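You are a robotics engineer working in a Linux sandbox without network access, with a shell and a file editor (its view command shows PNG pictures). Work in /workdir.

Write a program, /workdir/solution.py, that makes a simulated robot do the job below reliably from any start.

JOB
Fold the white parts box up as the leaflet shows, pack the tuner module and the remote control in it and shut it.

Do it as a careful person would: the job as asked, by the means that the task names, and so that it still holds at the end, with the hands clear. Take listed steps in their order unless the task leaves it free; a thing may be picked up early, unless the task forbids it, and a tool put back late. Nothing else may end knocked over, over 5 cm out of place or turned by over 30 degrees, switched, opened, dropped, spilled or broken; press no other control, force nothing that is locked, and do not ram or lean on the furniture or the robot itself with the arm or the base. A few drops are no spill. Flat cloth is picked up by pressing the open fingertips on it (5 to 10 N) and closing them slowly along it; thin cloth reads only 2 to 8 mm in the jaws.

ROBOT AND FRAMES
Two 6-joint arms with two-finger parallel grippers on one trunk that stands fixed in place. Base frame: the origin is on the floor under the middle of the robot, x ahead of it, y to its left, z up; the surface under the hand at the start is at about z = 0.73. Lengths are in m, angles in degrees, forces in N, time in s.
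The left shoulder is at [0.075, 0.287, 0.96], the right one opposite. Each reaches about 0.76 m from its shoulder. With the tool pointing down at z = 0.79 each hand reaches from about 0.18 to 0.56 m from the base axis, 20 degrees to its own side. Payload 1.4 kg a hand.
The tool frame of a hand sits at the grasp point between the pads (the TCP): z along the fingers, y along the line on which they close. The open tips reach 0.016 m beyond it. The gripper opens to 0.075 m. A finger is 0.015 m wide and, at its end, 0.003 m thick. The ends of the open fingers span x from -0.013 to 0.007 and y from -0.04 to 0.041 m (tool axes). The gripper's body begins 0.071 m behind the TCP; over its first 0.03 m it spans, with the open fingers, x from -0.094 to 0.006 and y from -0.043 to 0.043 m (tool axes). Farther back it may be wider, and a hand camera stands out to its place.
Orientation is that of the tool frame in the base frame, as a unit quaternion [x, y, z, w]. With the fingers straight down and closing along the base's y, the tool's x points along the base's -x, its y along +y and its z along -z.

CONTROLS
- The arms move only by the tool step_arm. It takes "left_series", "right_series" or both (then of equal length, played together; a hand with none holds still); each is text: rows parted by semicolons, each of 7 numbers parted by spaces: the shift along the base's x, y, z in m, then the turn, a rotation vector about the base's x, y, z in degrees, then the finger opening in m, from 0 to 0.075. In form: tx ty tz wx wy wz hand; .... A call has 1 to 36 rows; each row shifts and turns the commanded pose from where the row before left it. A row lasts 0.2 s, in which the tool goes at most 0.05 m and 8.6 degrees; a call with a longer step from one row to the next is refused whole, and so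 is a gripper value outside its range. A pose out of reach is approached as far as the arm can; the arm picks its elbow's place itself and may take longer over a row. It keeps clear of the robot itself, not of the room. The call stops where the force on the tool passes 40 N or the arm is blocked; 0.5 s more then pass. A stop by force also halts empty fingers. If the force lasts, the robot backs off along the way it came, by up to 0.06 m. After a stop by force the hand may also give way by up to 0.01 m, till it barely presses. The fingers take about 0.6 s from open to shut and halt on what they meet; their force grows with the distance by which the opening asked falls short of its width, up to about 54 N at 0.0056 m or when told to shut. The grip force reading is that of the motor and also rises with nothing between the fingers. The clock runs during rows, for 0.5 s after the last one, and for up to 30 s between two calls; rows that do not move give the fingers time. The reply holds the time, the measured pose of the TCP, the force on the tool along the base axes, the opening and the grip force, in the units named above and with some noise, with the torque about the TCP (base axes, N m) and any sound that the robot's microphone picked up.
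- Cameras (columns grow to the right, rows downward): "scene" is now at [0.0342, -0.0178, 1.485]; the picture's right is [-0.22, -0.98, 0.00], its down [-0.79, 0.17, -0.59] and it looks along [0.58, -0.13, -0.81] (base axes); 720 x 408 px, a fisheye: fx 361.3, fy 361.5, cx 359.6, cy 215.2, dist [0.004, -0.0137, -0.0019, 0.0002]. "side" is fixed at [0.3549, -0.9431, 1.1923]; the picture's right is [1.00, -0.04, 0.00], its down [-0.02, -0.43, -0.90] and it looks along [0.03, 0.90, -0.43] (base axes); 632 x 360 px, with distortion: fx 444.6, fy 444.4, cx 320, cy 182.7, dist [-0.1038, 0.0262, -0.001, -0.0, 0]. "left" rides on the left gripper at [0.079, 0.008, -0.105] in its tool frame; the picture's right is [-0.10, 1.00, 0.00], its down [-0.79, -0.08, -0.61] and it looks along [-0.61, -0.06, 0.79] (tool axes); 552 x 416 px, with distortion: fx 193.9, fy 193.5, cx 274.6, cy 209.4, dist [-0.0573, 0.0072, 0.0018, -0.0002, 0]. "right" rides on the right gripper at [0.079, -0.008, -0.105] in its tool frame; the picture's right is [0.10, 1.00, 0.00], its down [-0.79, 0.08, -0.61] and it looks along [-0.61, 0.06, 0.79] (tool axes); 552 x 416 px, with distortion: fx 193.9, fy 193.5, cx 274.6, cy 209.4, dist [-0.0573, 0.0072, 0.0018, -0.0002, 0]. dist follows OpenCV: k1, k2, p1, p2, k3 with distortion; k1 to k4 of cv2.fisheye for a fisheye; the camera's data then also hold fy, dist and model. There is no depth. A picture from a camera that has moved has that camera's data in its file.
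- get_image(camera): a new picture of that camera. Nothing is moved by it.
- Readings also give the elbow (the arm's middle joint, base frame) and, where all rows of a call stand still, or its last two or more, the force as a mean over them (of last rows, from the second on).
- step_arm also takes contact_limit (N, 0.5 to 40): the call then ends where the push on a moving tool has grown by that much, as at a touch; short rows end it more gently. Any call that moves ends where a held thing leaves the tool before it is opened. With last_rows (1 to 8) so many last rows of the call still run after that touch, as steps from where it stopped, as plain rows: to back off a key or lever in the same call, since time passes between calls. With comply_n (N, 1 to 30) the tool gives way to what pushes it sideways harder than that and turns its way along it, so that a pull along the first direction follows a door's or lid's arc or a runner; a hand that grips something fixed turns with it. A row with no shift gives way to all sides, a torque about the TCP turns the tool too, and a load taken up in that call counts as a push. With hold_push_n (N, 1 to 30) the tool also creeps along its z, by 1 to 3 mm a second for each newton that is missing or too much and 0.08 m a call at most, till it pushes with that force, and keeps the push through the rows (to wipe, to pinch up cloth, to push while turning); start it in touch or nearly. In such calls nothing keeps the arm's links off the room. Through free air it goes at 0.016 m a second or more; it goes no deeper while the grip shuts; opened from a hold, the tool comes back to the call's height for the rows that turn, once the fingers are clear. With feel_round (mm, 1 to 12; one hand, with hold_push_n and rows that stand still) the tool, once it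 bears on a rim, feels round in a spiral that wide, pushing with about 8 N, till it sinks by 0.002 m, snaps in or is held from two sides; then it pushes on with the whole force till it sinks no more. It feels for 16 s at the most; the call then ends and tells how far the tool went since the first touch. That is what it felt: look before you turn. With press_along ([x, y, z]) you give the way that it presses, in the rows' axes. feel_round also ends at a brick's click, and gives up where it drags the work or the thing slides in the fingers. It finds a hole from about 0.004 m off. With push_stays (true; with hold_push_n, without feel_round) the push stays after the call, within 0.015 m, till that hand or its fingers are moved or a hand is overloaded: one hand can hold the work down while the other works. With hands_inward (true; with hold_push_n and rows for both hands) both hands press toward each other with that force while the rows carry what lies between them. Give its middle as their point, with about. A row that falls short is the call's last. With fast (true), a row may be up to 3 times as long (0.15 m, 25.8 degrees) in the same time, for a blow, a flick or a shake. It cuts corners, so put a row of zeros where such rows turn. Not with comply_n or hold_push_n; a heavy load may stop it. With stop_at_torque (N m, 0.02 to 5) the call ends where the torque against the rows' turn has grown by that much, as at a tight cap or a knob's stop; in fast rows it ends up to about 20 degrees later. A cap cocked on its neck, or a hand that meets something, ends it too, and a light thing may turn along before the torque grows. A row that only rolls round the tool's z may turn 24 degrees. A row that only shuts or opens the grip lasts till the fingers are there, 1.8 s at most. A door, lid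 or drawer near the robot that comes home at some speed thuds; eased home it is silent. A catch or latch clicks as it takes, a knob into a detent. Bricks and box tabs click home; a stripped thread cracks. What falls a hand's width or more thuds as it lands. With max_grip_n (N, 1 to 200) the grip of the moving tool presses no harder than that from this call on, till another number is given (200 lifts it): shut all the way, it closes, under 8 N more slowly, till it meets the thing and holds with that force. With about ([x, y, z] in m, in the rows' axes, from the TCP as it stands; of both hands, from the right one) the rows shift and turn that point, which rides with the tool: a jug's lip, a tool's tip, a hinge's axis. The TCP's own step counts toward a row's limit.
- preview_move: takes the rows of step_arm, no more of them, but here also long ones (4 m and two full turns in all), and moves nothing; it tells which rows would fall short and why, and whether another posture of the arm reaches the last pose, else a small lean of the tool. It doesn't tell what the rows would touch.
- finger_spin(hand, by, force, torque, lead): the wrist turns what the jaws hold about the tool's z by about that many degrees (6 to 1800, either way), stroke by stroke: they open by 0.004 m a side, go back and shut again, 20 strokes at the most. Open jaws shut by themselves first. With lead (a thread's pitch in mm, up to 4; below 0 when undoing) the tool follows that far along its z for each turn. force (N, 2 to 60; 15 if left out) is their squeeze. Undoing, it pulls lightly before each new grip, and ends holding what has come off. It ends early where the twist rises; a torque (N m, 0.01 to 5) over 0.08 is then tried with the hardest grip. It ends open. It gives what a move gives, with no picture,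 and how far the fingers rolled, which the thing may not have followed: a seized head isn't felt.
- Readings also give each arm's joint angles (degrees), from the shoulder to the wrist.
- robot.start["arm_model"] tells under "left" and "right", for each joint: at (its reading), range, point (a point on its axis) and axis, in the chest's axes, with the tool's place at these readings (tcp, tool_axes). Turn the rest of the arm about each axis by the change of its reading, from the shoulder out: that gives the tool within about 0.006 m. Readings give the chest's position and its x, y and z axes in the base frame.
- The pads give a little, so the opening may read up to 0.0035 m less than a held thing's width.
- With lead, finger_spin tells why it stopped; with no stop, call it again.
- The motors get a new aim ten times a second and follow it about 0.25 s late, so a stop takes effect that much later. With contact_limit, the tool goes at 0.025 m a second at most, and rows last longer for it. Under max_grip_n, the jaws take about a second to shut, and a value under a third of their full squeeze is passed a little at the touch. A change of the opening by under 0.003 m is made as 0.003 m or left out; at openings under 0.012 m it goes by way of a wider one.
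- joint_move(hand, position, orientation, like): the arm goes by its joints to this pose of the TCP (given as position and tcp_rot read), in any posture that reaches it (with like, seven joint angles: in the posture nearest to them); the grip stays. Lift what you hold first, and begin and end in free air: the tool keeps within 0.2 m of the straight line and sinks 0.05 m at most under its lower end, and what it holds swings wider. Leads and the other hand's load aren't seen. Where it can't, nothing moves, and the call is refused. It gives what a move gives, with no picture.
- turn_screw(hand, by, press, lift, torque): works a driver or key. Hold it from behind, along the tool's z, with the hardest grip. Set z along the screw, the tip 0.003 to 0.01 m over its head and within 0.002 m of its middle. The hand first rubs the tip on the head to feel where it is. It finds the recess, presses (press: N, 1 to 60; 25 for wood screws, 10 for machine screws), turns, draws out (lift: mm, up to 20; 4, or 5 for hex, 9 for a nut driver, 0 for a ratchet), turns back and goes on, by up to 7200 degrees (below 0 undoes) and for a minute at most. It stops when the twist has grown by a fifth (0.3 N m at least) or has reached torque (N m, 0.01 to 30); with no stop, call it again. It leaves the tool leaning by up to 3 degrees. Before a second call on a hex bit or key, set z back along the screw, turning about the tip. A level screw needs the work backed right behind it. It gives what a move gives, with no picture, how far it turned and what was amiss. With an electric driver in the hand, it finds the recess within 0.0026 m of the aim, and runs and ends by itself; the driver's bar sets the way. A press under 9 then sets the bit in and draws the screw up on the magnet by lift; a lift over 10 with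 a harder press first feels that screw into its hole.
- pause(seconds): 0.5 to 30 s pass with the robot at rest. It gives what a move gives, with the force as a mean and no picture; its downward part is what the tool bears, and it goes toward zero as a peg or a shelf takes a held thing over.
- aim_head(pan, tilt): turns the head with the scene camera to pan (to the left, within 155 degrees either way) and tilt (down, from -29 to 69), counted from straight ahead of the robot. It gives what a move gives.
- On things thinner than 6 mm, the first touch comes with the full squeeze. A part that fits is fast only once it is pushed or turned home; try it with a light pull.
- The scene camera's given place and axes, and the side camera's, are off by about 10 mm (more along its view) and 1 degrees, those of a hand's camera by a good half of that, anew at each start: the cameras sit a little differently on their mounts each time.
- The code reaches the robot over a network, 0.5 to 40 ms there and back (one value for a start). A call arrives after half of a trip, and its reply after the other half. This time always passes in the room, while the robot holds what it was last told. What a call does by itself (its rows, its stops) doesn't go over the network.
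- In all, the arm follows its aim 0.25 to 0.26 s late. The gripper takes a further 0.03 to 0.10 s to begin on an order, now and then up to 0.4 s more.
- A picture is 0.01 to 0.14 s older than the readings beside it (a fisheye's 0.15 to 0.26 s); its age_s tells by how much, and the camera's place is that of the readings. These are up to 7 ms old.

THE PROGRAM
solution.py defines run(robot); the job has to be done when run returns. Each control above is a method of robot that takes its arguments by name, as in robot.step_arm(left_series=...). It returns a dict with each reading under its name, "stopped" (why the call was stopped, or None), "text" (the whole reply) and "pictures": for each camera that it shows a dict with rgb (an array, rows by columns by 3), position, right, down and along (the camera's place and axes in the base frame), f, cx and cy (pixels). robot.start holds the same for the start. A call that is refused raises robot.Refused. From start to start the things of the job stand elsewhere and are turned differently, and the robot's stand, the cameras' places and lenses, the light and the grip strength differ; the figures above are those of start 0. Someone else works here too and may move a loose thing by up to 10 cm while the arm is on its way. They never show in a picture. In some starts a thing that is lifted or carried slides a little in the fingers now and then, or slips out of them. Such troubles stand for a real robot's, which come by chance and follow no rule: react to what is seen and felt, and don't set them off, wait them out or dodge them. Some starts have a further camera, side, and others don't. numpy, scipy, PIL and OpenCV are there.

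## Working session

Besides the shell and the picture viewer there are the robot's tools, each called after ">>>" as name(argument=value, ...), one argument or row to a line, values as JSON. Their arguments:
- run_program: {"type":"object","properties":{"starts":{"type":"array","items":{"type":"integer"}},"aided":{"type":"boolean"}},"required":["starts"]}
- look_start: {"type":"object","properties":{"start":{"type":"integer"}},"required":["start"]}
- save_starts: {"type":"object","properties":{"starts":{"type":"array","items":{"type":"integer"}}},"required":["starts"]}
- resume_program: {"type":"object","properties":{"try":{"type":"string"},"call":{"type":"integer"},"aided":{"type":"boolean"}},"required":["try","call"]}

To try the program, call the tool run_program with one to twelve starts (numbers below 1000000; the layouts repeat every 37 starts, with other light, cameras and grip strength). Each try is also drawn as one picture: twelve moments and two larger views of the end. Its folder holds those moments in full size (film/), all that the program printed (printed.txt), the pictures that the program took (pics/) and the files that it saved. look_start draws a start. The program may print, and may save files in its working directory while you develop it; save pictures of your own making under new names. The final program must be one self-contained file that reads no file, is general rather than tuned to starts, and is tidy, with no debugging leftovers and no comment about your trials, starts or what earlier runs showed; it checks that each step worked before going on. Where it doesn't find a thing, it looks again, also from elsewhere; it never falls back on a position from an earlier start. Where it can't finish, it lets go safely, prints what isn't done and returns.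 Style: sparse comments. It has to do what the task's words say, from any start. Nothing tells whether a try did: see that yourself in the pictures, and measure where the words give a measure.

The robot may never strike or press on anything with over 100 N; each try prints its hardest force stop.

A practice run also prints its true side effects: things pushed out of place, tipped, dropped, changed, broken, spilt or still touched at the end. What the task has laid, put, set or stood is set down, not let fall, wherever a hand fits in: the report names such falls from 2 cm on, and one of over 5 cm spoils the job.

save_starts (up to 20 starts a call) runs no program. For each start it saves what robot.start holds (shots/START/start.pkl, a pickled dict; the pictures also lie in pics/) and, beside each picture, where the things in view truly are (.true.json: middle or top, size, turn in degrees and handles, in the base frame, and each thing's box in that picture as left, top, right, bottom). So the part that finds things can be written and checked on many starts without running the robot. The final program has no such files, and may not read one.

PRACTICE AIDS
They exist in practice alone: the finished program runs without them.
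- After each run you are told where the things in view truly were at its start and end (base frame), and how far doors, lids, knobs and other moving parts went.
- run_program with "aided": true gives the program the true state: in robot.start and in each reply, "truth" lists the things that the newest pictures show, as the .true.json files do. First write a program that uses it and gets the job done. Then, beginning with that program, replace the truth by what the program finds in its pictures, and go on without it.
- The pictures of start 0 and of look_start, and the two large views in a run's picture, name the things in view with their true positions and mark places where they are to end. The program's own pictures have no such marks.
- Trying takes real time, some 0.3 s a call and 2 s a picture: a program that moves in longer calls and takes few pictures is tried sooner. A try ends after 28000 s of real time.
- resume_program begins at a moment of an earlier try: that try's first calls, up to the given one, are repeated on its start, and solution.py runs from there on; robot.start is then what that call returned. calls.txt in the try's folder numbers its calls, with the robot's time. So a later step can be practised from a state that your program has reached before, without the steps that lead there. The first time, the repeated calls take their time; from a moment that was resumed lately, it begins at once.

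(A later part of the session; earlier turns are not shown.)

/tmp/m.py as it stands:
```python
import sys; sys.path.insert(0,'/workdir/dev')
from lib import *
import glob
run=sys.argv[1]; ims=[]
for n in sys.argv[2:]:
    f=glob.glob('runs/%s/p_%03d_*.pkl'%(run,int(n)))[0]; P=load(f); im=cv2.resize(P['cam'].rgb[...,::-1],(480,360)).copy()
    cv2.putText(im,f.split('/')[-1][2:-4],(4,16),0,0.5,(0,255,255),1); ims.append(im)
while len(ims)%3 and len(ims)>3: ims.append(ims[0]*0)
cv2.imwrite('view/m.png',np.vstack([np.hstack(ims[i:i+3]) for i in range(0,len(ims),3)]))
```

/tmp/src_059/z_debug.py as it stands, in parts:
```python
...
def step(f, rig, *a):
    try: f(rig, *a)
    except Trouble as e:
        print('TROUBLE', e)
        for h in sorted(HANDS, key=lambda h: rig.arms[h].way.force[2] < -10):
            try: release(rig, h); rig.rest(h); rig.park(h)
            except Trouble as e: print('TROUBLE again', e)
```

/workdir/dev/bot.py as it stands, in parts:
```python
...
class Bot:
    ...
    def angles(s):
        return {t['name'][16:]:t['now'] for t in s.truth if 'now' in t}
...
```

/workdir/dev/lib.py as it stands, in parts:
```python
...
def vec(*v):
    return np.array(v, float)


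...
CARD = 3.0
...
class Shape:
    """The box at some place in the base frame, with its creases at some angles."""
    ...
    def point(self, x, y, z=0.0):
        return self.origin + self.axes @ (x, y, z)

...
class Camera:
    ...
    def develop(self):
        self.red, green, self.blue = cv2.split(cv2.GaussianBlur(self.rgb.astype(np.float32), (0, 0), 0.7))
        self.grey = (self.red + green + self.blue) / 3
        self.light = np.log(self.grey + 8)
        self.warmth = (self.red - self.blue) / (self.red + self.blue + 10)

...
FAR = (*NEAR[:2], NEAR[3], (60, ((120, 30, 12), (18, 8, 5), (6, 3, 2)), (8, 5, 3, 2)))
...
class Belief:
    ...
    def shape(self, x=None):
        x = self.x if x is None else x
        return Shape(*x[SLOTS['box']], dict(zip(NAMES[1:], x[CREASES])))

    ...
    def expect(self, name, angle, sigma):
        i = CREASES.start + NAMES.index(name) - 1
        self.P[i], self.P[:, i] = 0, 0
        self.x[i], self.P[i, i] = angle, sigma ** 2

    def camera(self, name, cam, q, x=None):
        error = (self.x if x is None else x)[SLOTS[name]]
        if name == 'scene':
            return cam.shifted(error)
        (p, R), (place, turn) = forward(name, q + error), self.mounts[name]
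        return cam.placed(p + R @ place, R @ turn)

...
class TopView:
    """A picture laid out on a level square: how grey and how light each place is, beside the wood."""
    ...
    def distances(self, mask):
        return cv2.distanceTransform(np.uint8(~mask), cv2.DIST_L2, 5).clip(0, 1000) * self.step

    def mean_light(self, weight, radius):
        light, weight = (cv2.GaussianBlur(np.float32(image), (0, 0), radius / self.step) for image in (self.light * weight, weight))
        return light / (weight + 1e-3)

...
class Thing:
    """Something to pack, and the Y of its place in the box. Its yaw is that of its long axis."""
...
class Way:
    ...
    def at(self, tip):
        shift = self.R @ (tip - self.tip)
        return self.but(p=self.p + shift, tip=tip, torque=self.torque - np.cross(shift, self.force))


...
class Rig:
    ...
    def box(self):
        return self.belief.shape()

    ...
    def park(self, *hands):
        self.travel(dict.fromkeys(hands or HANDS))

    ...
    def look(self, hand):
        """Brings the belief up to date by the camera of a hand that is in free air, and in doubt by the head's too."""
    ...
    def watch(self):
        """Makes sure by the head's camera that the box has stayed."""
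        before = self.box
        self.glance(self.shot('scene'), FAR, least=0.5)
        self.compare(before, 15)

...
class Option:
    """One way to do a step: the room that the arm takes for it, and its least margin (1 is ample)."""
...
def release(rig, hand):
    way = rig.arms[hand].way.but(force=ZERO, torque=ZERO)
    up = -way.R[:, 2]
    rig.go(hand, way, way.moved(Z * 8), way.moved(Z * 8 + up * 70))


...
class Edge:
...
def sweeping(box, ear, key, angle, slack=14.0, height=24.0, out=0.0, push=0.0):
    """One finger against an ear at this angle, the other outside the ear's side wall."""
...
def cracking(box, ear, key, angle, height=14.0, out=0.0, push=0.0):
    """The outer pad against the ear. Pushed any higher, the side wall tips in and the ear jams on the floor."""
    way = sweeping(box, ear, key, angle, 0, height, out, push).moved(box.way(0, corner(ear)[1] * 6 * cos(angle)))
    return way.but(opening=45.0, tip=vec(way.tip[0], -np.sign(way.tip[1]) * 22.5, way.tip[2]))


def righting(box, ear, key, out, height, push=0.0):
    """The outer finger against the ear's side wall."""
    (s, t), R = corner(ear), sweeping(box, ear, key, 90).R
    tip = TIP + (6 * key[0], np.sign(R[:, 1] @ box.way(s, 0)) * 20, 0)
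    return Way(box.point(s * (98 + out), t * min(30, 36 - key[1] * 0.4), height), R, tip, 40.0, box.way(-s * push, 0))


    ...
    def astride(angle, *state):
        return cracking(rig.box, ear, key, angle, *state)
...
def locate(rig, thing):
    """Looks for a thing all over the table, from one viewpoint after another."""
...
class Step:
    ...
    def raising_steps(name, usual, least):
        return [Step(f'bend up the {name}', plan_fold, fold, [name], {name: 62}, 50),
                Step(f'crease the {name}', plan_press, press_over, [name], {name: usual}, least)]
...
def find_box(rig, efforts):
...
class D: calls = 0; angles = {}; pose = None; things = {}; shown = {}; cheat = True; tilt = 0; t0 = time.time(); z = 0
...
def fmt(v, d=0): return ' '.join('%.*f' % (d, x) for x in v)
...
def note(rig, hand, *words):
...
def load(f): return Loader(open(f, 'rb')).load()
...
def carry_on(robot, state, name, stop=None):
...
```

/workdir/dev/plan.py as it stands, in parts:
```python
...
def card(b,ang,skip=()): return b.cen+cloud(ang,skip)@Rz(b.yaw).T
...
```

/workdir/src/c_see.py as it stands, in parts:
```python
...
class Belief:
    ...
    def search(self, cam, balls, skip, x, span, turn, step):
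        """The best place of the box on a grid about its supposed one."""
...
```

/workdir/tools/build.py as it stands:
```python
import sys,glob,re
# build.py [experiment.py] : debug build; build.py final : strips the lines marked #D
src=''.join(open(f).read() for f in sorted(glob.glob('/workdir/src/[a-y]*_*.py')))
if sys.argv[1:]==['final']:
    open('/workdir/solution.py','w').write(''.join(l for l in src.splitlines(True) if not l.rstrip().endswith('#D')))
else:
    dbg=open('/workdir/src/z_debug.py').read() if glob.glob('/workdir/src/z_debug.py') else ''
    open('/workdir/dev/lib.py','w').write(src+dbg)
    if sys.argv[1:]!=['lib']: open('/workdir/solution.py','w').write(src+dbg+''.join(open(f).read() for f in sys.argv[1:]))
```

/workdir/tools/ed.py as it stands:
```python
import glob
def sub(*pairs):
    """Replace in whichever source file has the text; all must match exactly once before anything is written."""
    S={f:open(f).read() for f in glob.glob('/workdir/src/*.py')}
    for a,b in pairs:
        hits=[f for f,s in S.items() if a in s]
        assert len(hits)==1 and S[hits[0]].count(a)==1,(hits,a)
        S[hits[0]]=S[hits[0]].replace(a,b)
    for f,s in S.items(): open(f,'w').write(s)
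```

```bash
cd /workdir && PYTHONPATH=tools python - <<'E'
from ed import sub
sub(("""        ways = [cracking(box, ear, key, 0, out=25), cracking(box, ear, key, 60), sweeping(box, ear, key, 90, push=2),
                sweeping(box, ear, key, 160, 0)] + [righting(box, ear, key, -1, 42, 3.5)] * ('back' in ear)
        cost = abs(pitch - (8 if side > 0 else 35)) / 60 + 0.4 * (side < 0) + abs(lean - 6) / 50 + abs(twist) / 50
        workers.append(Option(rig, hand, key, ways, card, cost))
""", """        first = cracking(box, ear, key, min(box.angles[ear], 0), out=20)
        ways = [first, cracking(box, ear, key, 60), sweeping(box, ear, key, 90, push=2), sweeping(box, ear, key, 160, 0)]
        ways += [righting(box, ear, key, -1, 42, 3.5)] * ('back' in ear)
        cost = abs(pitch - (8 if side > 0 else 35)) / 60 + 0.4 * (side < 0) + abs(lean - 6) / 50 + abs(twist) / 50
        if first.at(first.tip * (1, -1, 1)).p[2] > first.p[2] - 2:
            workers.append(Option(rig, hand, key, ways, card, cost))
"""),
("above = astride(angle, 85, 25)", "above = astride(angle, 85, 20)"),
("[astride(a, 7 + a / 5, 0, 2) for a in np.linspace(angle, 70, 8)]", "[astride(a, 7 + max(a, 0) / 5, 0, 2) for a in np.linspace(angle, 70, 9)]"),
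("""    rig.look(hand)
    rig.park(hand)
    release(rig, holder.hand)
""" + "\0", "") if False else
("""        rig.belief.expect(child, -7, 10)
    rig.look(hand)
    rig.park(hand)
    release(rig, holder.hand)
""", """        rig.belief.expect(child, -7, 10)
    rig.look(hand)
    rig.park(hand)
    release(rig, holder.hand)
    rig.belief.expect(name, rig.box.angles[name], 5)
    rig.look(holder.hand)
"""),
("raising_steps(first + ' side', 87, 80)", "raising_steps(first + ' side', 87, 77)"),
("raising_steps(second + ' side', 87, 80)", "raising_steps(second + ' side', 87, 77)"),
("self.p, self.yaw, self.packed = None, 0.0, False", "self.p, self.yaw, self.lifted, self.packed = None, 0.0, False, False"),
("""        return self.score > 0.5

""", """        return self.score > 0.5

    def lies_in(self, cam, shape, balls):
        \"\"\"Whether it shows on the box's floor: as a dark patch, or as marks on the plain card.\"\"\"
        view = TopView(cam, shape, balls, shape.point(0, 0, CARD), 100, 2)
        floor = view.distances(~view.floor) > 8
        marks = abs(view.light - view.mean_light(floor, 30 if self.dark else 8)) > (0.5 if self.dark else 0.07)
        return (floor & marks).sum() * view.step ** 2 > 900

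"""),
("""    hand, key, height = option.hand, option.key, option.key[6]
    rig.watch()
""", """    hand, key, height, thing.lifted = option.hand, option.key, option.key[6], True
    rig.watch()
"""),
("""    find_box(rig, FAR)
    for name in step.usual:
        rig.belief.expect(name, rig.box.angles[name], 7)
    if not step.usual:
        locate(rig, *step.subject)
""", """    *view, balls = find_box(rig, FAR)
    for name in step.usual:
        rig.belief.expect(name, rig.box.angles[name], 7)
    for thing in () if step.usual else step.subject:
        thing.packed = thing.lifted and thing.lies_in(rig.belief.camera(*view), rig.box, balls)
        if not thing.packed:
            locate(rig, thing)
"""),
("""    note(rig, None, 'packed', thing.packed, fmt((vec(*D.things[thing.name]['centre']) * 1000 - Shape(*D.pose, {}).origin) @ Shape(*D.pose, {}).axes))  #D""",
 """    note(rig, None, 'packed', thing.packed, fmt((vec(*D.things[thing.name]['centre']) * 1000 - Shape(*D.pose, {}).origin) @ Shape(*D.pose, {}).axes) if D.things else '')  #D"""))
E
python tools/build.py lib; cat > /tmp/mk.py <<'E'
import sys, glob, re; sys.path.insert(0,'/workdir/dev')
from lib import *
for log in sorted(glob.glob('/workdir/runs/06[13]_start*/log.txt')):
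    run = log.split('/')[-2]
    first=[int(l.split()[0]) for l in open(log) if '== pack the tuner' in l]
    calls=[int(l.split()[0]) for l in open(log) if ' packed ' in l and l[0].isdigit()]
    if not calls or not first: continue
    out=[]
    for f in sorted(glob.glob('/workdir/runs/%s/p_*scene.pkl' % run)):
        n=int(f.split('p_')[-1][:3])
        if n<first[0] or n > calls[-1]: continue
        d = load(f); cam=d['cam']; cam.develop(); b=d['belief']
        out.append((sum(n>c for c in calls), *[int(Thing('',0,dark,0).lies_in(b.camera('scene',cam,None), b.shape(), d['balls'])) for dark in (False,True)]))
    print(run, out)
E
python /tmp/mk.py; cat /tmp/p.py | head -40; cat exp/full.py
```

```text
061_start37 [(0, 0, 0), (1, 1, 0)]
061_start41 []
063_start37 [(0, 0, 0), (1, 1, 0)]
063_start49 [(0, 0, 0), (1, 1, 0)]
063_start50 [(0, 0, 0), (1, 1, 0)]
063_start55 [(0, 0, 0), (0, 0, 0), (0, 0, 0), (1, 1, 0), (1, 1, 0), (1, 1, 0), (1, 1, 0)]
063_start63 [(0, 0, 0), (1, 1, 0), (1, 1, 0), (1, 1, 0)]
063_start68 [(0, 0, 0), (1, 1, 0)]
063_start71 [(0, 0, 0), (1, 1, 0)]
import sys; sys.path.insert(0,'/workdir/dev')
from lib import *
import glob,time
from multiprocessing import Pool
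def one(d):
    P=load(sorted(glob.glob(d+'/p_*scene.pkl'))[0]); cam=P['cam']; cam.develop(); B=P['belief']; t=time.time()
    rig=Rig.__new__(Rig); a,_=load(d+'/st/1.pkl'); vars(rig).update(a); rig.belief=B; rig.failed=set()
    for arm in rig.arms.values(): arm.belief=B
    B.update('scene',cam,None,P['balls'],ANYWHERE); c=B.camera('scene',cam,None)
    things=[Thing('tuner module',70,False,-17),Thing('remote control',120,True,33)]
    rig.table=Table(c,B.shape(),P['balls'])
    for th in things: th.seek(c,B.shape(),P['balls'],rig.table.edge,vec(450,0,TABLE),680); rig.table.single_out(th)
    first = max(HANDS, key=lambda side: plan_fold(rig, rig.box, side + ' side')[1].worth)
    out=[d[14:],'e%.0f'%rig.table.edge,fmt(place_of(rig.box)),first]
    for g,group in enumerate(stages(first,things)):
        out.append('|')
        for k,st in enumerate(group):
            m=st.plan(rig,rig.box)[0]
            if (k==0 and g) or m<0.3*st.need:
                try: goal=choose_place(rig,group[k:])
                except Trouble as e: out.append('NOPLACE'); goal=None
                if goal: B.x[18:21]=goal; out.append('['+fmt(goal)+']'); m=st.plan(rig,rig.box)[0]
            out.append('%.1f'%m)
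            if not st.usual:
                th=st.subject[0]; rig.table.things.remove(th); m,o=plan_pack(rig,rig.box,th); out.append('(%.1f t%d h%d)'%(m,o.key[1],o.key[6]))
                if m<0.15: m,o,gl=plan_fetch(rig,rig.box,th); out.append('F(%.1f %s %s)'%(m,o.key,gl.key))
            for n,v in st.usual.items(): B.expect(n,v,1)
    return ' '.join(out)+' %.0fs'%(time.time()-t)
if __name__=='__main__':
    with Pool(2) as p:
        for r in p.imap(one,sorted(glob.glob('runs/060_*'))): print(r,flush=True)
```

```bash
cd /workdir && sed -i 's/view.mean_light(floor, 30 if self.dark else 8)/view.mean_light(floor, 60 if self.dark else 8)/' src/cb_table.py && python tools/build.py lib && python /tmp/mk.py | head -4 && cat > exp/e.py <<'E'
def run(robot):
    carry_on(robot, ('063_start47', 138), 'right front ear', 'roll the front')
E
python tools/build.py exp/e.py; ls runs/063_start47/st | sort -n | sed -n '/^13[0-9]\./p'; export OMP_NUM_THREADS=1; timeout 500 python /tmp/p.py | cut -c1-260
```

```text
061_start37 [(0, 0, 0), (1, 1, 0)]
061_start41 []
063_start37 [(0, 0, 0), (1, 1, 0)]
063_start49 [(0, 0, 0), (1, 1, 0)]
130.pkl
132.pkl
134.pkl
135.pkl
137.pkl
138.pkl
139.pkl
37 e250 465 -6 153 right | 0.9 1.0 | [398 -5 179] 1.1 1.0 1.0 1.0 1.0 1.0 1.2 1.0 | 1.0 1.0 1.2 1.0 1.1 | 0.3 0.1 | 0.6 (0.6 t20 h76) 0.9 (0.9 t20 h227) 1.0 20s
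41 e245 430 8 353 left | 1.2 1.0 | [398 5 361] 1.1 1.0 1.0 1.0 1.0 1.0 1.2 1.0 | 1.0 1.0 1.2 1.0 1.1 | 0.3 0.1 | 0.6 (0.6 t20 h227) 0.9 (0.9 t20 h76) 1.0 19s
47 e205 459 46 146 right | 0.6 1.0 | [383 20 179] 1.0 1.0 1.0 1.0 1.0 1.0 1.2 1.0 | 0.7 0.9 1.0 1.0 1.2 | 0.4 0.1 | 0.6 (0.6 t5 h76) 0.9 (0.6 t35 h227) 1.0 20s
49 e200 338 159 215 left | 1.2 1.0 | [398 145 172] 0.5 1.0 1.0 1.0 1.0 1.0 1.2 0.7 | 1.1 1.0 0.7 1.0 0.5 | [353 95 158] 0.6 [413 20 179] 0.2 | 0.6 (0.6 t20 h76) 0.9 (0.6 t20 h227) 1.0 40s
50 e335 493 67 163 right | [428 -5 163] 0.5 1.0 | [398 -5 179] 1.1 1.0 1.0 1.0 1.0 1.0 1.2 1.0 | [443 -5 179] 0.5 1.0 1.1 1.0 1.2 | 0.3 0.1 | 0.6 (0.6 t20 h76) 0.9 (-1.6 t20 h227) F(0.4 (180, 20, 0, 0, 8) (150, 140, -25)) 1.0 22s
55 e350 504 61 193 right | [443 70 193] 0.7 1.0 | [428 45 179] 0.7 1.0 1.0 1.0 1.0 1.0 1.2 1.0 | [458 70 179] 0.5 1.0 0.5 1.0 1.1 | [413 -5 179] 0.3 0.2 | 0.6 (-3.4 t20 h76) F(0.4 (180, 45, 20, 15.0, 0) (210, 140, 0)) 0.9 (0.6 t35 h227) 1.0 23s
60 e190 322 -4 342 right | 1.2 1.0 | [398 5 361] 1.0 1.0 1.0 1.0 1.0 1.0 1.2 1.0 | 1.2 1.0 1.0 1.0 1.1 | 0.3 0.1 | 0.6 (-3.6 t20 h76) F(0.4 (180, -10, -20, 0, 8) (0, 140, 25)) 0.9 (0.9 t20 h76) 1.0 21s
63 e255 423 31 170 right | 1.1 1.0 | [398 -5 179] 1.1 1.0 1.0 1.0 1.0 1.0 1.2 1.0 | 1.0 1.0 1.2 1.0 1.1 | 0.3 0.1 | 0.6 (0.6 t20 h76) 0.9 (-3.7 t20 h76) F(0.4 (180, 35, 35, 0, 0) (210, 140, 25)) 1.0 21s
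64 e190 376 -76 3 right | 1.2 1.0 | 0.5 0.9 1.0 1.0 1.0 1.0 1.2 0.8 | 1.2 1.0 0.5 0.9 1.2 | [398 -20 1] 0.4 0.1 | 0.6 (0.5 t20 h227) 0.9 (0.9 t20 h76) 1.0 22s
68 e205 365 188 356 right | 1.2 1.0 | [413 105 361] 0.7 1.0 1.0 1.0 1.0 1.0 1.1 1.0 | [398 5 361] 1.2 1.0 1.0 1.0 1.1 | 0.3 0.1 | [398 30 361] 0.6 (0.6 t20 h227) 0.6 (0.3 t20 h76) 1.0 19s
71 e185 304 12 334 right | 1.2 1.0 | [398 5 361] 1.0 1.0 1.0 1.0 1.0 1.0 1.2 1.0 | 1.2 1.0 1.0 1.0 1.1 | 0.3 0.1 | 0.6 (-5.2 t20 h76) F(0.4 (180, -10, -35, 0, 8) (330, 140, 25)) 0.9 (0.9 t20 h76) 1.0 21s
73 e195 324 27 26 right | 1.2 1.0 | [398 5 1] 1.0 1.0 1.0 1.0 1.0 1.0 1.2 0.9 | 1.2 1.0 1.0 1.0 1.1 | 0.3 0.1 | 0.6 (0.6 t20 h227) 0.9 (0.9 t20 h76) 1.0 19s
```

>>> resume_program(
  try="063_start47",
  call=138,
  aided=true,
)

```text
start 47: the program ran to its end; ended at 970 s after 349 calls; force stops 0; side effects: none; picture: runs/064_start47/film.png
truly, at the start (base frame, m): white parts box middle [0.457, 0.035, 0.731], turned 146.0 degrees; tuner module middle [0.327, 0.401, 0.738], turned 84.0 degrees; white parts box inside top [0.456, 0.033, 0.733], turned 146.0 degrees; remote control middle [0.605, -0.259, 0.738], turned -77.0 degrees; spacer ring middle [0.388, -0.485, 0.745], turned -90.0 degrees; green magnet ring middle [0.288, -0.486, 0.745], turned -78.0 degrees; red magnet ring middle [0.383, -0.55, 0.745], turned -105.0 degrees; blue magnet ring middle [0.288, -0.552, 0.745], turned -78.0 degrees; white parts box right front ear middle [0.408, 0.186, 0.731], turned to -0.0 degrees (shut 90.0, open 0.0); white parts box right side middle [0.353, 0.105, 0.731], turned to -0.0 degrees (shut 90.0, open 0.0); ring board middle [0.338, -0.585, 0.737], turned -90.0 degrees; green magnet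 ring middle [0.383, -0.618, 0.745], turned -105.0 degrees; spacer ring middle [0.293, -0.619, 0.745], turned -90.0 degrees; white parts box right back ear middle [0.298, 0.024, 0.731], turned to 0.0 degrees (shut 90.0, open 0.0); magnet carrier middle [0.528, -0.5, 0.751], turned -90.0 degrees; white parts box front wall middle [0.514, 0.118, 0.731], turned to -0.0 degrees (shut 90.0, open 0.0)
truly, at the end (base frame, m): white parts box middle [0.406, 0.023, 0.731], turned -175.0 degrees; tuner module middle [0.327, 0.401, 0.738], turned 84.0 degrees; white parts box inside top [0.406, 0.022, 0.733], turned -175.0 degrees; remote control middle [0.605, -0.259, 0.738], turned -77.0 degrees; green magnet ring middle [0.288, -0.486, 0.745], turned -78.0 degrees; white parts box lid flap middle [0.429, -0.263, 0.732], turned to 0.0 degrees (shut 90.0, open 0.0); white parts box right lid wing middle [0.309, -0.185, 0.732], turned to 0.2 degrees (shut 90.0, open 0.0); spacer ring middle [0.388, -0.485, 0.745], turned -90.0 degrees; white parts box inner wall middle [0.393, 0.186, 0.743], turned to 6.1 degrees (shut 90.0, open 0.0); blue magnet ring middle [0.288, -0.552, 0.745], turned -78.0 degrees; white parts box right front ear middle [0.299, 0.113, 0.76], turned to 1.0 degrees (shut 90.0, open 0.0); white parts box lid middle [0.422, -0.172, 0.732], turned to -0.1 degrees (shut 90.0, open 0.0); white parts box wall top middle [0.395, 0.156, 0.732], turned to 14.5 degrees (shut 90.0, open 0.0); red magnet ring middle [0.383, -0.55, 0.745], turned -105.0 degrees; white parts box right back ear middle [0.316, -0.082, 0.761], turned to 3.5 degrees (shut 90.0, open 0.0); white parts box front wall middle [0.398, 0.124, 0.732], turned to -0.0 degrees (shut 90.0, open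 0.0)
truly, parts that move: white parts box right front ear turns from 90 (shut) to 0 (open) degrees: -0 at the start, -61.1 to 29.1 on the way, 1 at the end; white parts box right side turns from 90 (shut) to 0 (open) degrees: -0 at the start, -0 to 155.9 on the way, 83.1 at the end; white parts box right back ear turns from 90 (shut) to 0 (open) degrees: 0 at the start, -61 to 16.2 on the way, 3.5 at the end; white parts box front wall turns from 90 (shut) to 0 (open) degrees: -0 at the start, -8.6 to 0.9 on the way, -0 at the end; white parts box lid flap turns from 90 (shut) to 0 (open) degrees: -0 at the start, -0 to 0.1 on the way, 0 at the end; white parts box lid turns from 90 (shut) to 0 (open) degrees: -0 at the start, -0.1 to 4.3 on the way, -0.1 at the end; white parts box left lid wing turns from 90 (shut) to 0 (open) degrees: 0 at the start, 0 to 0.2 on the way, 0.1 at the end; white parts box right lid wing turns from 90 (shut) to 0 (open) degrees: 0 at the start, 0 to 0.4 on the way, 0.2 at the end
```

```bash
cd /workdir && cut -c1-220 runs/064_start47/log.txt | head -120
```

```text
138 == fold in the right front ear (left, -1, 41, 3, 20) (right, 0 50 3, -50, 10, -90) 0.48 at 395 16 179 |
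   141 VISION right True 0.80 -4.2 -20.9 -3.2 {}
   145 VISION left True 0.68 -3.5 -20.8 -3.4 {}
146 cracked | l tip 141 -98 28 err 81 -12 7 F -8 8 -14 g 43.8 | RFear 19 Rside 105 front -4 top 3
148 top | l tip 91 -61 13 err 14 -28 -11 F -2 10 -12 g 26.7 | Rside 112 front -7 back 2 top 4 | box moved 4 -18 1 tilt 2
150 up | l tip 31 -93 83 err 0 0 -2 F 0 -1 1 g 56.3 | RFear 4 Rside 92 front -0 back 0 top 1
   152 VISION left True 0.61 -2.2 -22.1 -3.1 {'Rside': '82/92'}
153 cracked | l tip 104 -109 25 err 45 -23 4 F -5 14 -17 g 44.7 | RFear 6 top -0
155 top | l tip 90 -83 11 err 13 -50 -13 F -3 15 -20 g 27.3 | RFear 22 Rside 114 front -9 back 3 top 6 | box moved 2 -13 1 tilt 2
157 up | l tip 31 -94 83 err 1 -0 -2 F 1 -1 3 g 56.3 | RFear 4 Rside 92 front -0 back 0 top 1
   159 VISION left True 0.59 -3.0 -22.0 -2.5 {'Rside': '82/92'}
160 cracked | l tip 78 -110 21 err 19 -24 -0 F -3 14 -15 g 45.2 | RFear 29 Rside 97 front -2
162 top | l tip 91 -92 11 err 14 -59 -13 F -4 17 -24 g 27.0 | RFear 20 Rside 115 front -8 back 2 top 6 | box moved 1 -4 1 tilt 2
164 up | l tip 32 -94 83 err 1 -1 -2 F 1 -1 3 g 56.0 | RFear 4 Rside 92 front 0 back 0 top 1
   166 VISION left False 0.48 -4.0 -19.0 -3.5 {'RFear': '87/4', 'Rside': '83/92'}
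   167 VISION scene True 0.69 -5.3 -20.9 -3.4 {'RFear': '88/4'}
   167 VISION left True 0.50 -5.3 -20.8 -3.4 {'RFear': '101/4'}
169 == fold in the right back ear (right, -1, 41, 3, -20) (left, 0 -50 3, 50, 10, 90) 0.84 at 402 -19 182 | | box moved -3 9 0 tilt 0
   173 VISION left True 0.71 -5.4 -23.9 -3.1 {'RFear': '99/4'}
   177 VISION right True 0.72 -5.8 -23.6 -3.2 {'RFear': '99/4'}
178 cracked | r tip 138 99 28 err 79 13 7 F -8 -12 -14 g 43.8 | Rside 113 RBear 16 lid 4 back -6
180 top | r tip 94 35 19 err 6 7 -5 F -0 -2 -1 g 15.4 | RFear 1 Rside 105 RBear 4 lid -0 back 0 | box moved 6 13 0 tilt 0
182 up | r tip 31 90 85 err 1 -4 0 F 0 2 1 g 57.4 | Rside 92
   184 VISION right True 0.62 -3.0 -25.4 -3.6 {'RFear': '99/0', 'Rside': '85/92', 'RBear': '85/4'}
185 top | r tip 90 30 22 err 2 3 -2 F -1 -2 -3 g 15.4 |
187 up | r tip 30 94 84 err -1 1 -1 F 2 2 3 g 57.4 |
   189 VISION right True 0.60 -2.8 -25.5 -3.5 {'RFear': '99/0', 'RBear': '90/4'}
190 nudged | r tip 81 19 44 err -16 -1 2 F -1 1 1 g 40.6 | Rside 110
191 left | r tip 112 21 85 err 0 1 -0 F 0 -0 -0 g 40.6 | Rside 92
193 == fold in the left front ear (left, -1, 41, 3, 0) (right, 0 50 3, -90, 10, 45) 1.00 at 408 -3 182 |
   197 VISION right True 0.65 -2.4 -24.5 -3.5 {'RFear': '99/0', 'RBear': '90/4'}
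   201 VISION left False 0.54 -2.4 -24.5 -3.5 {'RFear': '99/0', 'RBear': '90/4'}
   202 VISION scene True 0.77 -4.6 -21.9 -3.2 {'RFear': '99/0', 'RBear': '90/4'}
   202 VISION left True 0.55 -4.4 -22.3 -3.3 {'RFear': '99/0', 'RBear': '90/4'}
203 cracked | l tip -54 -83 19 err 5 3 -2 F -0 1 -0 g 44.9 | LFear 75
205 top | l tip -76 -36 24 err 1 -3 0 F -0 1 -2 g 27.0 | Lside 81 LFear 148
207 up | l tip -31 -93 83 err 0 1 -2 F -0 0 -1 g 57.1 | LFear 88
   209 VISION left False 0.47 -3.4 -22.3 -3.3 {'RFear': '99/0', 'RBear': '90/4'}
   210 VISION scene True 0.69 -3.6 -22.3 -3.3 {'RFear': '99/0', 'RBear': '90/4'}
   210 VISION left True 0.46 -2.9 -21.5 -2.1 {'RFear': '99/0', 'RBear': '91/4'}
212 == fold in the left back ear (right, 1, 30, 12, 0) (left, 0 -100 3, 50, 10, 0) 1.00 at 407 1 184 |
   216 VISION left True 0.71 -3.6 -21.5 -2.9 {'RFear': '99/0', 'RBear': '90/4'}
   220 VISION right False 0.54 -3.6 -21.5 -2.9 {'RFear': '99/0', 'RBear': '90/4'}
   221 VISION scene True 0.80 -5.0 -22.2 -3.1 {'RFear': '99/0', 'RBear': '90/4'}
   221 VISION right True 0.57 -5.1 -22.3 -3.1 {'RFear': '98/0', 'RBear': '90/4'}
222 cracked | r tip -59 84 19 err -0 -2 -2 F 2 -1 1 g 44.7 | Rside 90 LBear 65 | box moved -3 -1 0 tilt 0
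224 top | r tip -89 30 24 err 3 3 -0 F 1 -1 0 g 15.4 | Lside 73 LBear 163
226 up | r tip -38 93 86 err -4 -0 1 F 0 -1 -1 g 56.5 | LBear 97
   228 VISION right True 0.65 -3.5 -22.6 -3.3 {'RFear': '98/1', 'RBear': '90/4'}
229 nudged | r tip -97 20 44 err 0 -4 2 F 4 0 -1 g 39.7 | Lside 92 LBear 99
230 left | r tip -108 25 80 err 4 1 -5 F -0 1 1 g 39.4 | Lside 85 LBear 97
232 == bend the top of the front wall (left, 0, 1, 25) 1.12 at 404 0 182 |
   235 VISION left True 0.73 -4.5 -22.3 -3.1 {'RFear': '98/1', 'RBear': '90/4'}
   238 VISION left True 0.63 -4.5 -22.3 -3.1 {'RFear': '98/1', 'RBear': '90/4'}
244 pinch from 0 inset 6 top 31 end 66 wait 12.0 | l tip -1 -125 74 err -1 -0 -1 F 2 -1 6 g 75.1 | top 5 inner 4
   246 VISION left True 0.72 -4.6 -22.1 -2.9 {'RFear': '98/1', 'RBear': '90/4'}
   249 VISION left True 0.61 -4.9 -21.9 -2.8 {'RFear': '98/1', 'RBear': '90/4'}
253 pinch from 9 inset 6 top 40 end 65 wait 3.7 | l tip -0 -125 75 err -0 -1 -0 F 1 -1 4 g 74.5 | inner 6
   255 VISION left True 0.73 -4.4 -21.7 -2.8 {'RFear': '97/1', 'RBear': '90/4'}
255 == roll the front wall over the ears (left, 0, 1, 0) (right, 0 50 3, -130, 25, -45) 1.00 at 403 2 182 |
   259 VISION right True 0.67 -6.7 -22.5 -3.2 {'RFear': '97/1', 'RBear': '91/4'}
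   263 VISION left True 0.61 -6.0 -22.5 -3.3 {'RFear': '97/1', 'RBear': '91/4'}
264 entry | l tip 3 -206 5 err 3 -1 -1 F -0 2 -2 g 0.0 |
267 rolled | l tip -1 -39 23 err -1 14 2 F 0 -0 -0 g 17.4 | Rside 83 top 14
269 rocked | l tip 5 -72 6 err 5 -3 -11 F -1 0 1 g 0.0 | Lside 88 LFear 83
270 rocked | l tip 4 -72 6 err 4 -3 -12 F -1 -0 2 g 0.0 | Lside 84 LFear 86
271 rocked | l tip 5 -72 7 err 5 -3 -11 F -1 -0 2 g 0.0 | LFear 83
272 rocked | l tip 5 -72 7 err 5 -3 -11 F -1 0 1 g 0.0 | Lside 87
273 rocked | l tip 5 -73 6 err 5 -3 -11 F -1 0 1 g 0.0 | LFear 81
274 rocked | l tip 6 -72 6 err 6 -3 -11 F -1 0 1 g 0.0 |
275 rocked | l tip 5 -72 6 err 5 -2 -12 F -1 0 1 g 0.0 | LFear 79
276 rocked | l tip 3 -72 5 err 3 -2 -13 F -0 0 2 g 0.0 | LFear 71
277 rocked | l tip 3 -72 5 err 3 -2 -13 F -0 -0 2 g 0.0 | Lside 85
278 rocked | l tip 3 -72 5 err 3 -2 -13 F -0 -0 2 g 0.0 |
279 rocked | l tip 3 -72 4 err 3 -2 -13 F -0 0 2 g 0.0 |
280 rocked | l tip 2 -72 5 err 2 -2 -13 F -0 0 1 g 0.0 |
282 open | l tip -0 -70 84 err -0 -1 -3 F -0 0 4 g 29.9 |
Trying again to roll the front wall over the ears: the tabs of the front wall did not click home.
   292 VISION scene True 0.67 -4.3 -21.7 -3.4 {'RFear': '97/1', 'Rside': '92/83', 'RBear': '91/4', 'front': '68/0', 'LFear': '88/71', 'roll': '52+49'}
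292 == roll the front wall over the ears (left, 0, 1, 12) (right, 0 50 3, -130, 25, -45) 0.98 at 403 2 182 |
   296 VISION right False 0.47 -4.3 -21.7 -3.4 {'RFear': '97/1', 'Rside': '92/83', 'RBear': '91/4', 'front': '68/0', 'LFear': '88/71', 'roll': '52+49'}
   297 VISION scene True 0.57 -4.4 -21.7 -3.4 {'RFear': '97/1', 'Rside': '92/83', 'RBear': '91/4', 'front': '70/0', 'LFear': '88/71', 'roll': '53+46'}
   297 VISION right False 0.40 -4.4 -21.7 -3.4 {'RFear': '97/1', 'Rside': '92/83', 'RBear': '91/4', 'front': '70/0', 'LFear': '88/71', 'roll': '53+46'}
   301 VISION left False 0.47 -4.4 -21.7 -3.4 {'RFear': '97/1', 'Rside': '92/83', 'RBear': '91/4', 'front': '70/0', 'LFear': '88/71', 'roll': '53+46'}
   302 VISION scene True 0.60 -7.5 -21.3 -2.7 {'RFear': '97/1', 'Rside': '90/83', 'RBear': '91/4', 'front': '70/0', 'LFear': '88/71', 'roll': '53+45'}
   302 VISION left True 0.42 -9.9 -24.5 -2.9 {'RFear': '97/1', 'Rside': '90/83', 'RBear': '91/4', 'front': '70/0', 'LFear': '88/71', 'roll': '54+45'}
303 entry | l tip -0 -46 62 err -0 1 -0 F -0 1 -1 g 0.0 |
306 rolled | l tip -2 -39 24 err -2 14 3 F 0 -0 -0 g 17.7 |
308 rocked | l tip 2 -75 8 err 7 -5 -11 F -0 0 0 g 0.0 |
309 rocked | l tip 2 -75 7 err 8 -5 -12 F -0 0 1 g 0.0 |
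310 rocked | l tip 1 -75 9 err 7 -5 -10 F -0 0 0 g 0.0 |
311 rocked | l tip 2 -75 8 err 8 -5 -11 F -0 0 1 g 0.0 |
312 rocked | l tip 2 -75 8 err 8 -5 -11 F -0 0 1 g 0.0 |
313 rocked | l tip 2 -75 8 err 7 -5 -11 F -0 0 1 g 0.0 |
314 rocked | l tip 3 -76 6 err 9 -6 -12 F -0 0 2 g 0.0 |
315 rocked | l tip 2 -74 8 err 8 -5 -10 F -0 0 0 g 0.0 |
316 rocked | l tip 2 -75 8 err 8 -5 -11 F -0 0 1 g 0.0 |
317 rocked | l tip 1 -75 8 err 7 -5 -11 F 0 0 1 g 0.0 |
318 rocked | l tip 3 -75 7 err 9 -5 -12 F -0 0 1 g 0.0 |
319 rocked | l tip 2 -76 7 err 8 -6 -11 F -0 0 1 g 0.0 |
321 open | l tip -6 -71 88 err -0 -1 -1 F 0 0 3 g 29.9 |
Trying again to roll the front wall over the ears: the tabs of the front wall did not click home.
   331 VISION scene True 0.66 -6.8 -21.9 -2.9 {'RFear': '97/1', 'Rside': '89/83', 'RBear': '92/4', 'front': '77/-0', 'LFear': '88/71', 'roll': '65+67'}
331 == roll the front wall over the ears (left, -20, 1, 0) (right, 0 50 3, -130, 25, -45) 1.00 at 400 2 182 |
   335 VISION right True 0.61 -6.2 -21.9 -3.1 {'RFear': '96/1', 'RBear': '93/4', 'front': '13/-0', 'LFear': '88/71', 'roll': '42+67'}
   339 VISION left False 0.42 -6.2 -21.9 -3.1 {'RFear': '96/1', 'RBear': '93/4', 'front': '13/0', 'LFear': '88/71', 'roll': '42+67'}
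   340 VISION scene True 0.50 -6.3 -21.8 -3.1 {'RFear': '96/1', 'RBear': '93/4', 'front': '12/0', 'LFear': '88/71', 'roll': '42+67'}
   340 VISION left True 0.44 -8.1 -21.1 -2.6 {'RFear': '96/1', 'RBear': '94/4', 'front': '12/0', 'LFear': '88/71', 'roll': '42+67'}
341 entry | l tip -20 -117 56 err 0 -1 -1 F 0 2 -2 g 0.0 |
344 rolled | l tip -21 -40 23 err -1 13 2 F 0 0 -2 g 19.7 | Lside 81 LFear 95
346 rocked | l tip -19 -70 10 err 1 -0 -7 F -0 -0 -0 g 0.3 | Lside 83 LFear 88
347 rocked | l tip -18 -70 10 err 2 0 -8 F -0 -0 -1 g 0.3 |
348 rocked | l tip -18 -70 10 err 2 0 -8 F -0 -0 -0 g 0.3 |
349 rocked | l tip -18 -69 9 err 2 0 -9 F -0 -0 0 g 0.3 |
350 rocked | l tip -18 -70 9 err 2 -0 -9 F -0 -0 1 g 0.3 | Lside 84
351 rocked | l tip -18 -70 9 err 2 -0 -9 F -0 -0 0 g 0.3 |
352 rocked | l tip -17 -70 8 err 3 0 -9 F -0 -0 0 g 0.3 |
353 rocked | l tip -17 -70 8 err 3 -0 -10 F -0 -0 1 g 0.0 |
354 rocked | l tip -17 -70 8 err 3 -1 -10 F -1 -0 0 g 0.0 |
355 rocked | l tip -17 -70 7 err 3 -0 -10 F -1 -0 1 g 0.0 | Lside 86
```

```bash
cd /workdir && for d in runs/063_start* runs/061_start41; do echo ${d#runs/}; grep -E "== fold in|cracked|rolled" $d/log.txt | sed -E 's/ at [0-9-]+ [0-9-]+ [0-9-]+//; s/\((left|right), [-0-9 ]+, [-0-9]+, [0-9]+, [-0-9]+\)//; s/^[0-9]+ //; s/== fold in the //' | cut -c1-110 | awk '/cracked/{print "   " p " " $0; p=""; next} /rolled/{print "   " $0; next} {p=$0}' | cut -c1-170; done | grep -v "^   right back ear (right, -1, [34]..*|$" | head -60
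```

```text
063_start37
   right front ear  (right, 0 50 3, -50, 10, -45) 1.00 | cracked | l tip 57 -82 23 err -2 4 2 F -0 2 -2 g 44.7 | Rside 84 RFear 72
   right back ear  (left, 0 -50 3, 50, 10, 90) 1.00 | cracked | r tip 57 83 23 err -2 -3 2 F -0 -2 -1 g 45.0 | Rside 84 RBear 72
   left front ear  (right, 0 50 3, -130, 10, -90) 1.00 | cracked | l tip -55 -83 19 err 4 3 -2 F 0 1 0 g 45.0 | Lside 80 LFear 72
   left back ear  (left, 0 -100 3, 90, 10, 90) 1.00 | cracked | r tip -56 83 20 err 3 -3 -1 F -0 -2 -1 g 45.0 | LBear 71
   rolled | l tip 1 -48 29 err 1 5 8 F 0 1 -4 g 19.8 | Rside 90 RFear 90 front 89 top 96 inner 66 Lside 90 LFear 
063_start47
   right front ear  (right, 0 50 3, -50, 10, -90) 1.00 | RFear -24 | box moved 3 -2 -1 tilt 0 cracked | l tip 53 -81 23 err -6 5 2 F 0 1 -1 g 44.9 | RFear 73
063_start49
   left front ear  (right, 0 100 3, -90, 10, 45) 1.00 | cracked | l tip -53 -81 18 err 6 6 -3 F 0 1 1 g 45.1 | LFear 74 | box moved -3 -1 0 tilt 1
   left back ear  (left, 0 -100 3, 90, 10, 90) 0.91 | cracked | r tip -58 83 20 err 1 -3 -1 F 1 -1 2 g 45.1 | LBear 67 Lside 87
   right front ear  (right, 0 100 3, -50, 10, 0) 1.00 | cracked | l tip 53 -83 22 err -6 3 1 F -0 1 1 g 45.1 | Rside 77 back 2 RFear 72 | box moved 0 0 0 tilt 2
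   right back ear  (left, 0 -50 3, 50, 10, 90) 1.00 | cracked | r tip 54 79 26 err -5 -7 5 F -0 -2 -2 g 45.1 | RBear 77 Rside 84
   rolled | l tip -18 -50 28 err 2 4 7 F -0 1 -4 g 19.4 | Rside 90 RFear 90 front 89 inner 64 top 97 LFear 90 Lsi
063_start50
   right front ear  (right, 0 50 3, -50, 10, -90) 1.00 | cracked | l tip 53 -82 23 err -6 4 2 F -0 2 -2 g 45.0 | Rside 83 RFear 75
   right back ear  (left, 0 -50 3, 90, 10, 90) 1.00 | cracked | r tip 57 83 22 err -2 -3 1 F -0 -2 -1 g 45.0 | Rside 84 RBear 73
   left front ear  (right, 0 100 3, -90, 10, 45) 0.96 | cracked | l tip -56 -83 19 err 3 3 -2 F 1 1 0 g 45.0 | Lside 80 LFear 71 | box moved -3 0 0 tilt 1
   left back ear  (left, 0 -100 3, 90, 10, 90) 1.00 | cracked | r tip -55 84 18 err 4 -2 -3 F 0 -2 0 g 45.0 | LBear 68 Lside 83 | box moved -3 0 -1 tilt 0
   rolled | l tip 1 -50 30 err 1 3 9 F -0 2 -4 g 18.7 | Rside 90 RFear 90 front 89 top 96 inner 65 Lside 90 LFear
063_start55
   right front ear  (right, 0 50 3, -50, 10, -45) 1.00 | cracked | l tip 57 -83 23 err -2 3 2 F -0 2 -1 g 44.9 | RFear 72 Rside 82
   right back ear  (left, 0 -50 3, 50, 10, 90) 1.00 | cracked | r tip 57 82 23 err -2 -5 2 F -0 -1 -1 g 45.1 | RBear 73 Rside 82
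   left front ear  (right, 0 50 3, -130, 10, -90) 1.00 | cracked | l tip -54 -85 19 err 5 1 -2 F 0 2 -1 g 45.1 | Lside 79 LFear 71
   left back ear  (left, 0 -100 3, 90, 10, 90) 1.00 | cracked | r tip -55 84 17 err 4 -2 -4 F 0 -1 1 g 45.1 | Lside 84 LBear 69 | box moved -4 0 0 tilt 0
   rolled | l tip 1 -52 31 err 1 2 10 F -0 2 -5 g 18.7 | inner 64 RFear 90 top 97 front 89 Lside 90 LFear 90 Rsid
063_start63
   right front ear  (right, 0 50 3, -50, 10, -90) 1.00 | cracked | l tip 58 -83 22 err -1 4 1 F -0 2 -2 g 45.0 | RFear 72 Rside 82
   right back ear  (left, 0 -50 3, 50, 10, 90) 1.00 | cracked | r tip 55 82 23 err -4 -4 2 F -0 -2 -2 g 44.8 | Rside 84 RBear 74
   left front ear  (right, 0 50 3, -130, 10, 45) 1.00 | cracked | l tip -57 -84 18 err 2 2 -3 F 0 2 0 g 45.0 | Lside 83 LFear 69 | box moved -4 -2 0 tilt 0
    cracked | l tip -54 -80 21 err 6 7 0 F -0 1 0 g 44.9 |
   left back ear  (left, 0 -100 3, 90, 10, 90) 1.00 | cracked | r tip -56 83 20 err 3 -4 -1 F 0 -1 0 g 45.0 | LBear 72 Lside 84
   rolled | l tip -0 -50 30 err -0 3 9 F 0 2 -5 g 19.0 | RFear 90 top 96 front 89 inner 65 Rside 90 Lside 90
063_start68
   right front ear  (left, 0 50 3, 90, 10, -45) 1.00 | cracked | r tip 53 -82 18 err -6 4 -3 F -0 1 0 g 44.8 | RFear 72
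   right back ear  (right, 0 -100 3, -130, 10, -90) 1.00 | cracked | l tip 55 82 18 err -4 -4 -3 F -0 -1 1 g 44.8 | Rside 78 RBear 73
   left front ear  (left, 0 50 3, 50, 10, 45) 1.00 | cracked | r tip -58 -83 21 err 1 3 0 F 0 1 -0 g 44.8 | LFear 78
   left back ear  (right, 0 -50 3, -90, 10, -45) 1.00 | cracked | l tip -55 85 20 err 4 -1 -1 F -0 -2 -1 g 44.8 | LBear 71
   rolled | r tip -1 -49 32 err -1 4 11 F 1 2 -4 g 18.6 | inner 64 top 96 front 89 Lside 90 Rside 90
063_start71
   right front ear  (left, 0 50 3, 90, 10, -45) 1.00 | cracked | r tip 56 -83 20 err -3 3 -1 F -0 1 -0 g 44.9 | RFear 72 Rside 83
   right back ear  (right, 0 -50 3, -130, 10, 90) 0.94 | cracked | l tip 53 84 18 err -6 -2 -3 F -0 -2 0 g 44.9 | Rside 74 RBear 72
   left front ear  (left, 0 50 3, 50, 10, 45) 1.00 | cracked | r tip -56 -83 23 err 3 3 2 F 0 2 -3 g 44.9 | Lside 83 LFear 73
   left back ear  (right, 0 -50 3, -50, 10, -90) 1.00 | cracked | l tip -58 82 23 err 1 -4 2 F 0 -1 -2 g 45.1 | LBear 73
   rolled | r tip -0 -50 30 err -0 3 9 F 0 2 -4 g 19.0 | RFear 90 Rside 90 front 89 top 94 inner 68 Lside 90 LFea
061_start41
   left front ear  (left, 0 50 3, 50, 10, 0) 1.00 | cracked | r tip -60 -85 20 err -1 1 -1 F 0 2 -1 g 44.9 | LFear 67 Lside 84
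   left back ear  (right, 0 -50 3, -50, 10, -45) 1.00 | cracked | l tip -59 83 22 err -0 -3 1 F 0 -1 -1 g 45.0 | LBear 69 Lside 86 | box moved 3 1 0 tilt 0
   right front ear  (left, 0 100 3, 90, 10, -45) 1.00 | cracked | r tip 56 -82 20 err -3 4 -1 F -1 1 1 g 44.9 | RFear 74 Rside 80
   right back ear  (right, 0 -50 3, -90, 10, 45) 1.00 | cracked | l tip 56 83 19 err -3 -3 -2 F -0 -1 0 g 45.0 | RBear 70 Rside 83
   rolled | r tip 0 -49 31 err 0 4 10 F 0 2 -5 g 18.9 | front 89 top 96 inner 64 RFear 90 Rside 90
```

```bash
cd /workdir && python /tmp/m.py 064_start47 145 152 166 177 184 292; ls runs/064_start47/film
```

```text
00_0s.png
01_49s.png
02_98s.png
03_180s.png
04_292s.png
05_420s.png
06_528s.png
07_629s.png
08_707s.png
09_816s.png
10_892s.png
11_970s.png
```

View /workdir/view/m.png

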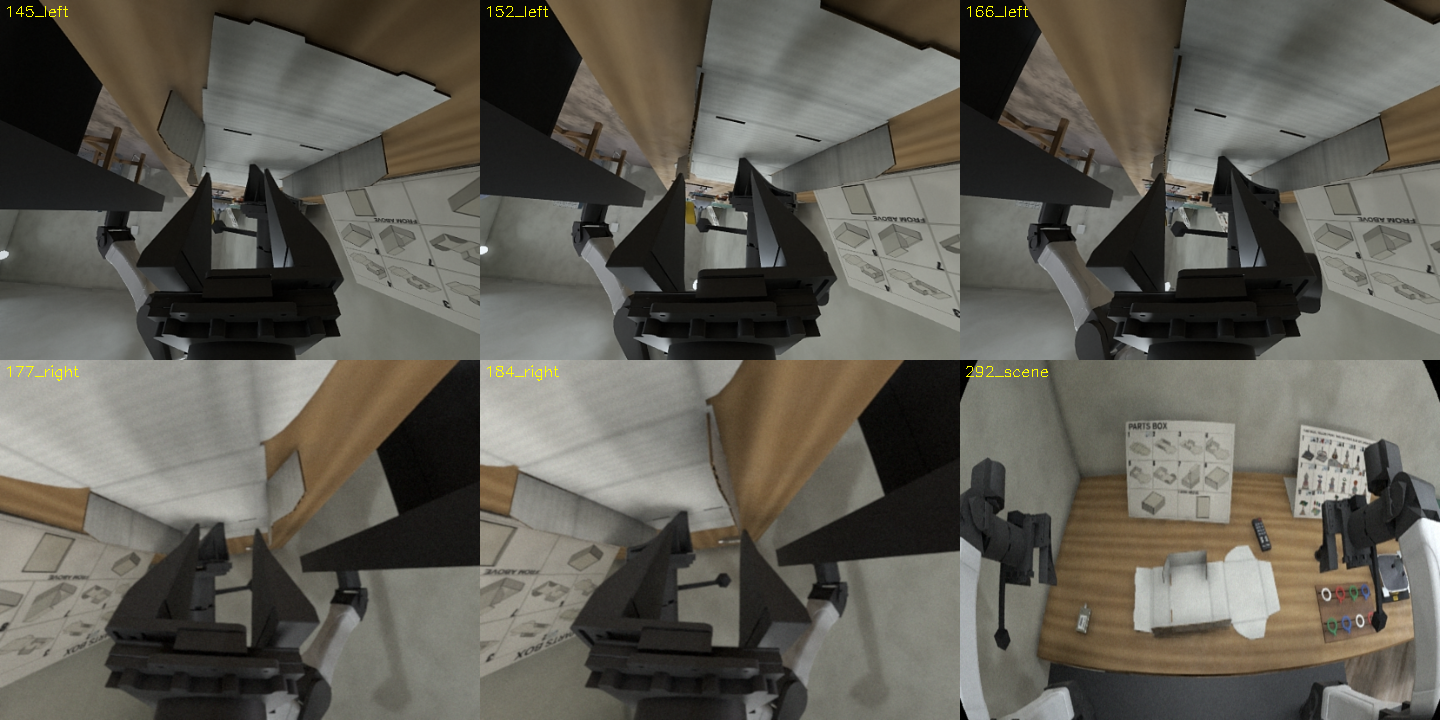

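```bash
cd /workdir && python - <<'E'
import glob,re,collections
res=collections.defaultdict(list)
for log in sorted(glob.glob('runs/0[5-6]*/log.txt')):
    key=None
    for l in open(log):
        m=re.search(r'== fold in the (\w+ \w+) ear \((\w+), ([-0-9, ]+)\)',l)
        if m: key=m[3]
        m=re.search(r'cracked .* err (\S+) (\S+) (\S+)',l)
        if m and key: res[key].append(max(abs(int(m[1])),abs(int(m[2])))); key=None
for k,v in sorted(res.items()): print(k,v)
E
grep -hE " top \| " runs/063*/log.txt | sed -E 's/.*err ([-0-9]+ [-0-9]+ [-0-9]+) .*/\1/' | tr '\n' ';'; echo; grep -hE "rocked" runs/063*/log.txt | sed -E 's/.* g ([0-9.]+).*/\1/' | tr '\n' ' '
```

```text
-1, 30, 12, 0 [3]
-1, 41, 3, -20 [79]
-1, 41, 3, 0 [7, 7, 3, 3, 3, 7, 9, 5, 4, 5, 4, 4, 3, 3, 3, 7, 6, 3, 4, 3, 5, 4, 4, 4, 4, 6, 3, 3, 4, 5]
-1, 41, 3, 20 [81]
1, 15, 12, 0 [4, 6]
1, 15, 3, -20 [6]
1, 15, 3, 0 [5, 4, 5, 6, 6, 3, 4, 4]
1, 15, 3, 20 [1]
1, 30, 12, 0 [2, 2]
1, 30, 3, 0 [4, 5]
-0 -3 -3;-2 3 -3;2 -4 -2;2 1 -0;0 -5 -4;1 -2 0;3 5 -2;0 -3 -1;-1 5 -2;-1 -2 -2;-2 4 -2;-0 -5 -1;4 3 -0;-1 -4 -3;-1 3 -3;1 -4 -1;3 3 -0;-1 -4 -3;-1 3 -2;3 -1 0;2 -0 1;1 2 -1;-0 -3 1;-3 2 -0;2 -3 -1;1 4 -2;-1 -4 -1;-4 4 -1;2 -4 -2;0 4 -1;
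13.5 9.0 9.0 9.0 16.2 9.7 9.2 16.1 12.5 8.8 9.1 16.5 13.2 9.5 9.0 9.0 15.2 8.8 9.0 14.4 9.5 8.7 9.1 9.1 14.4 9.4 9.1 
```

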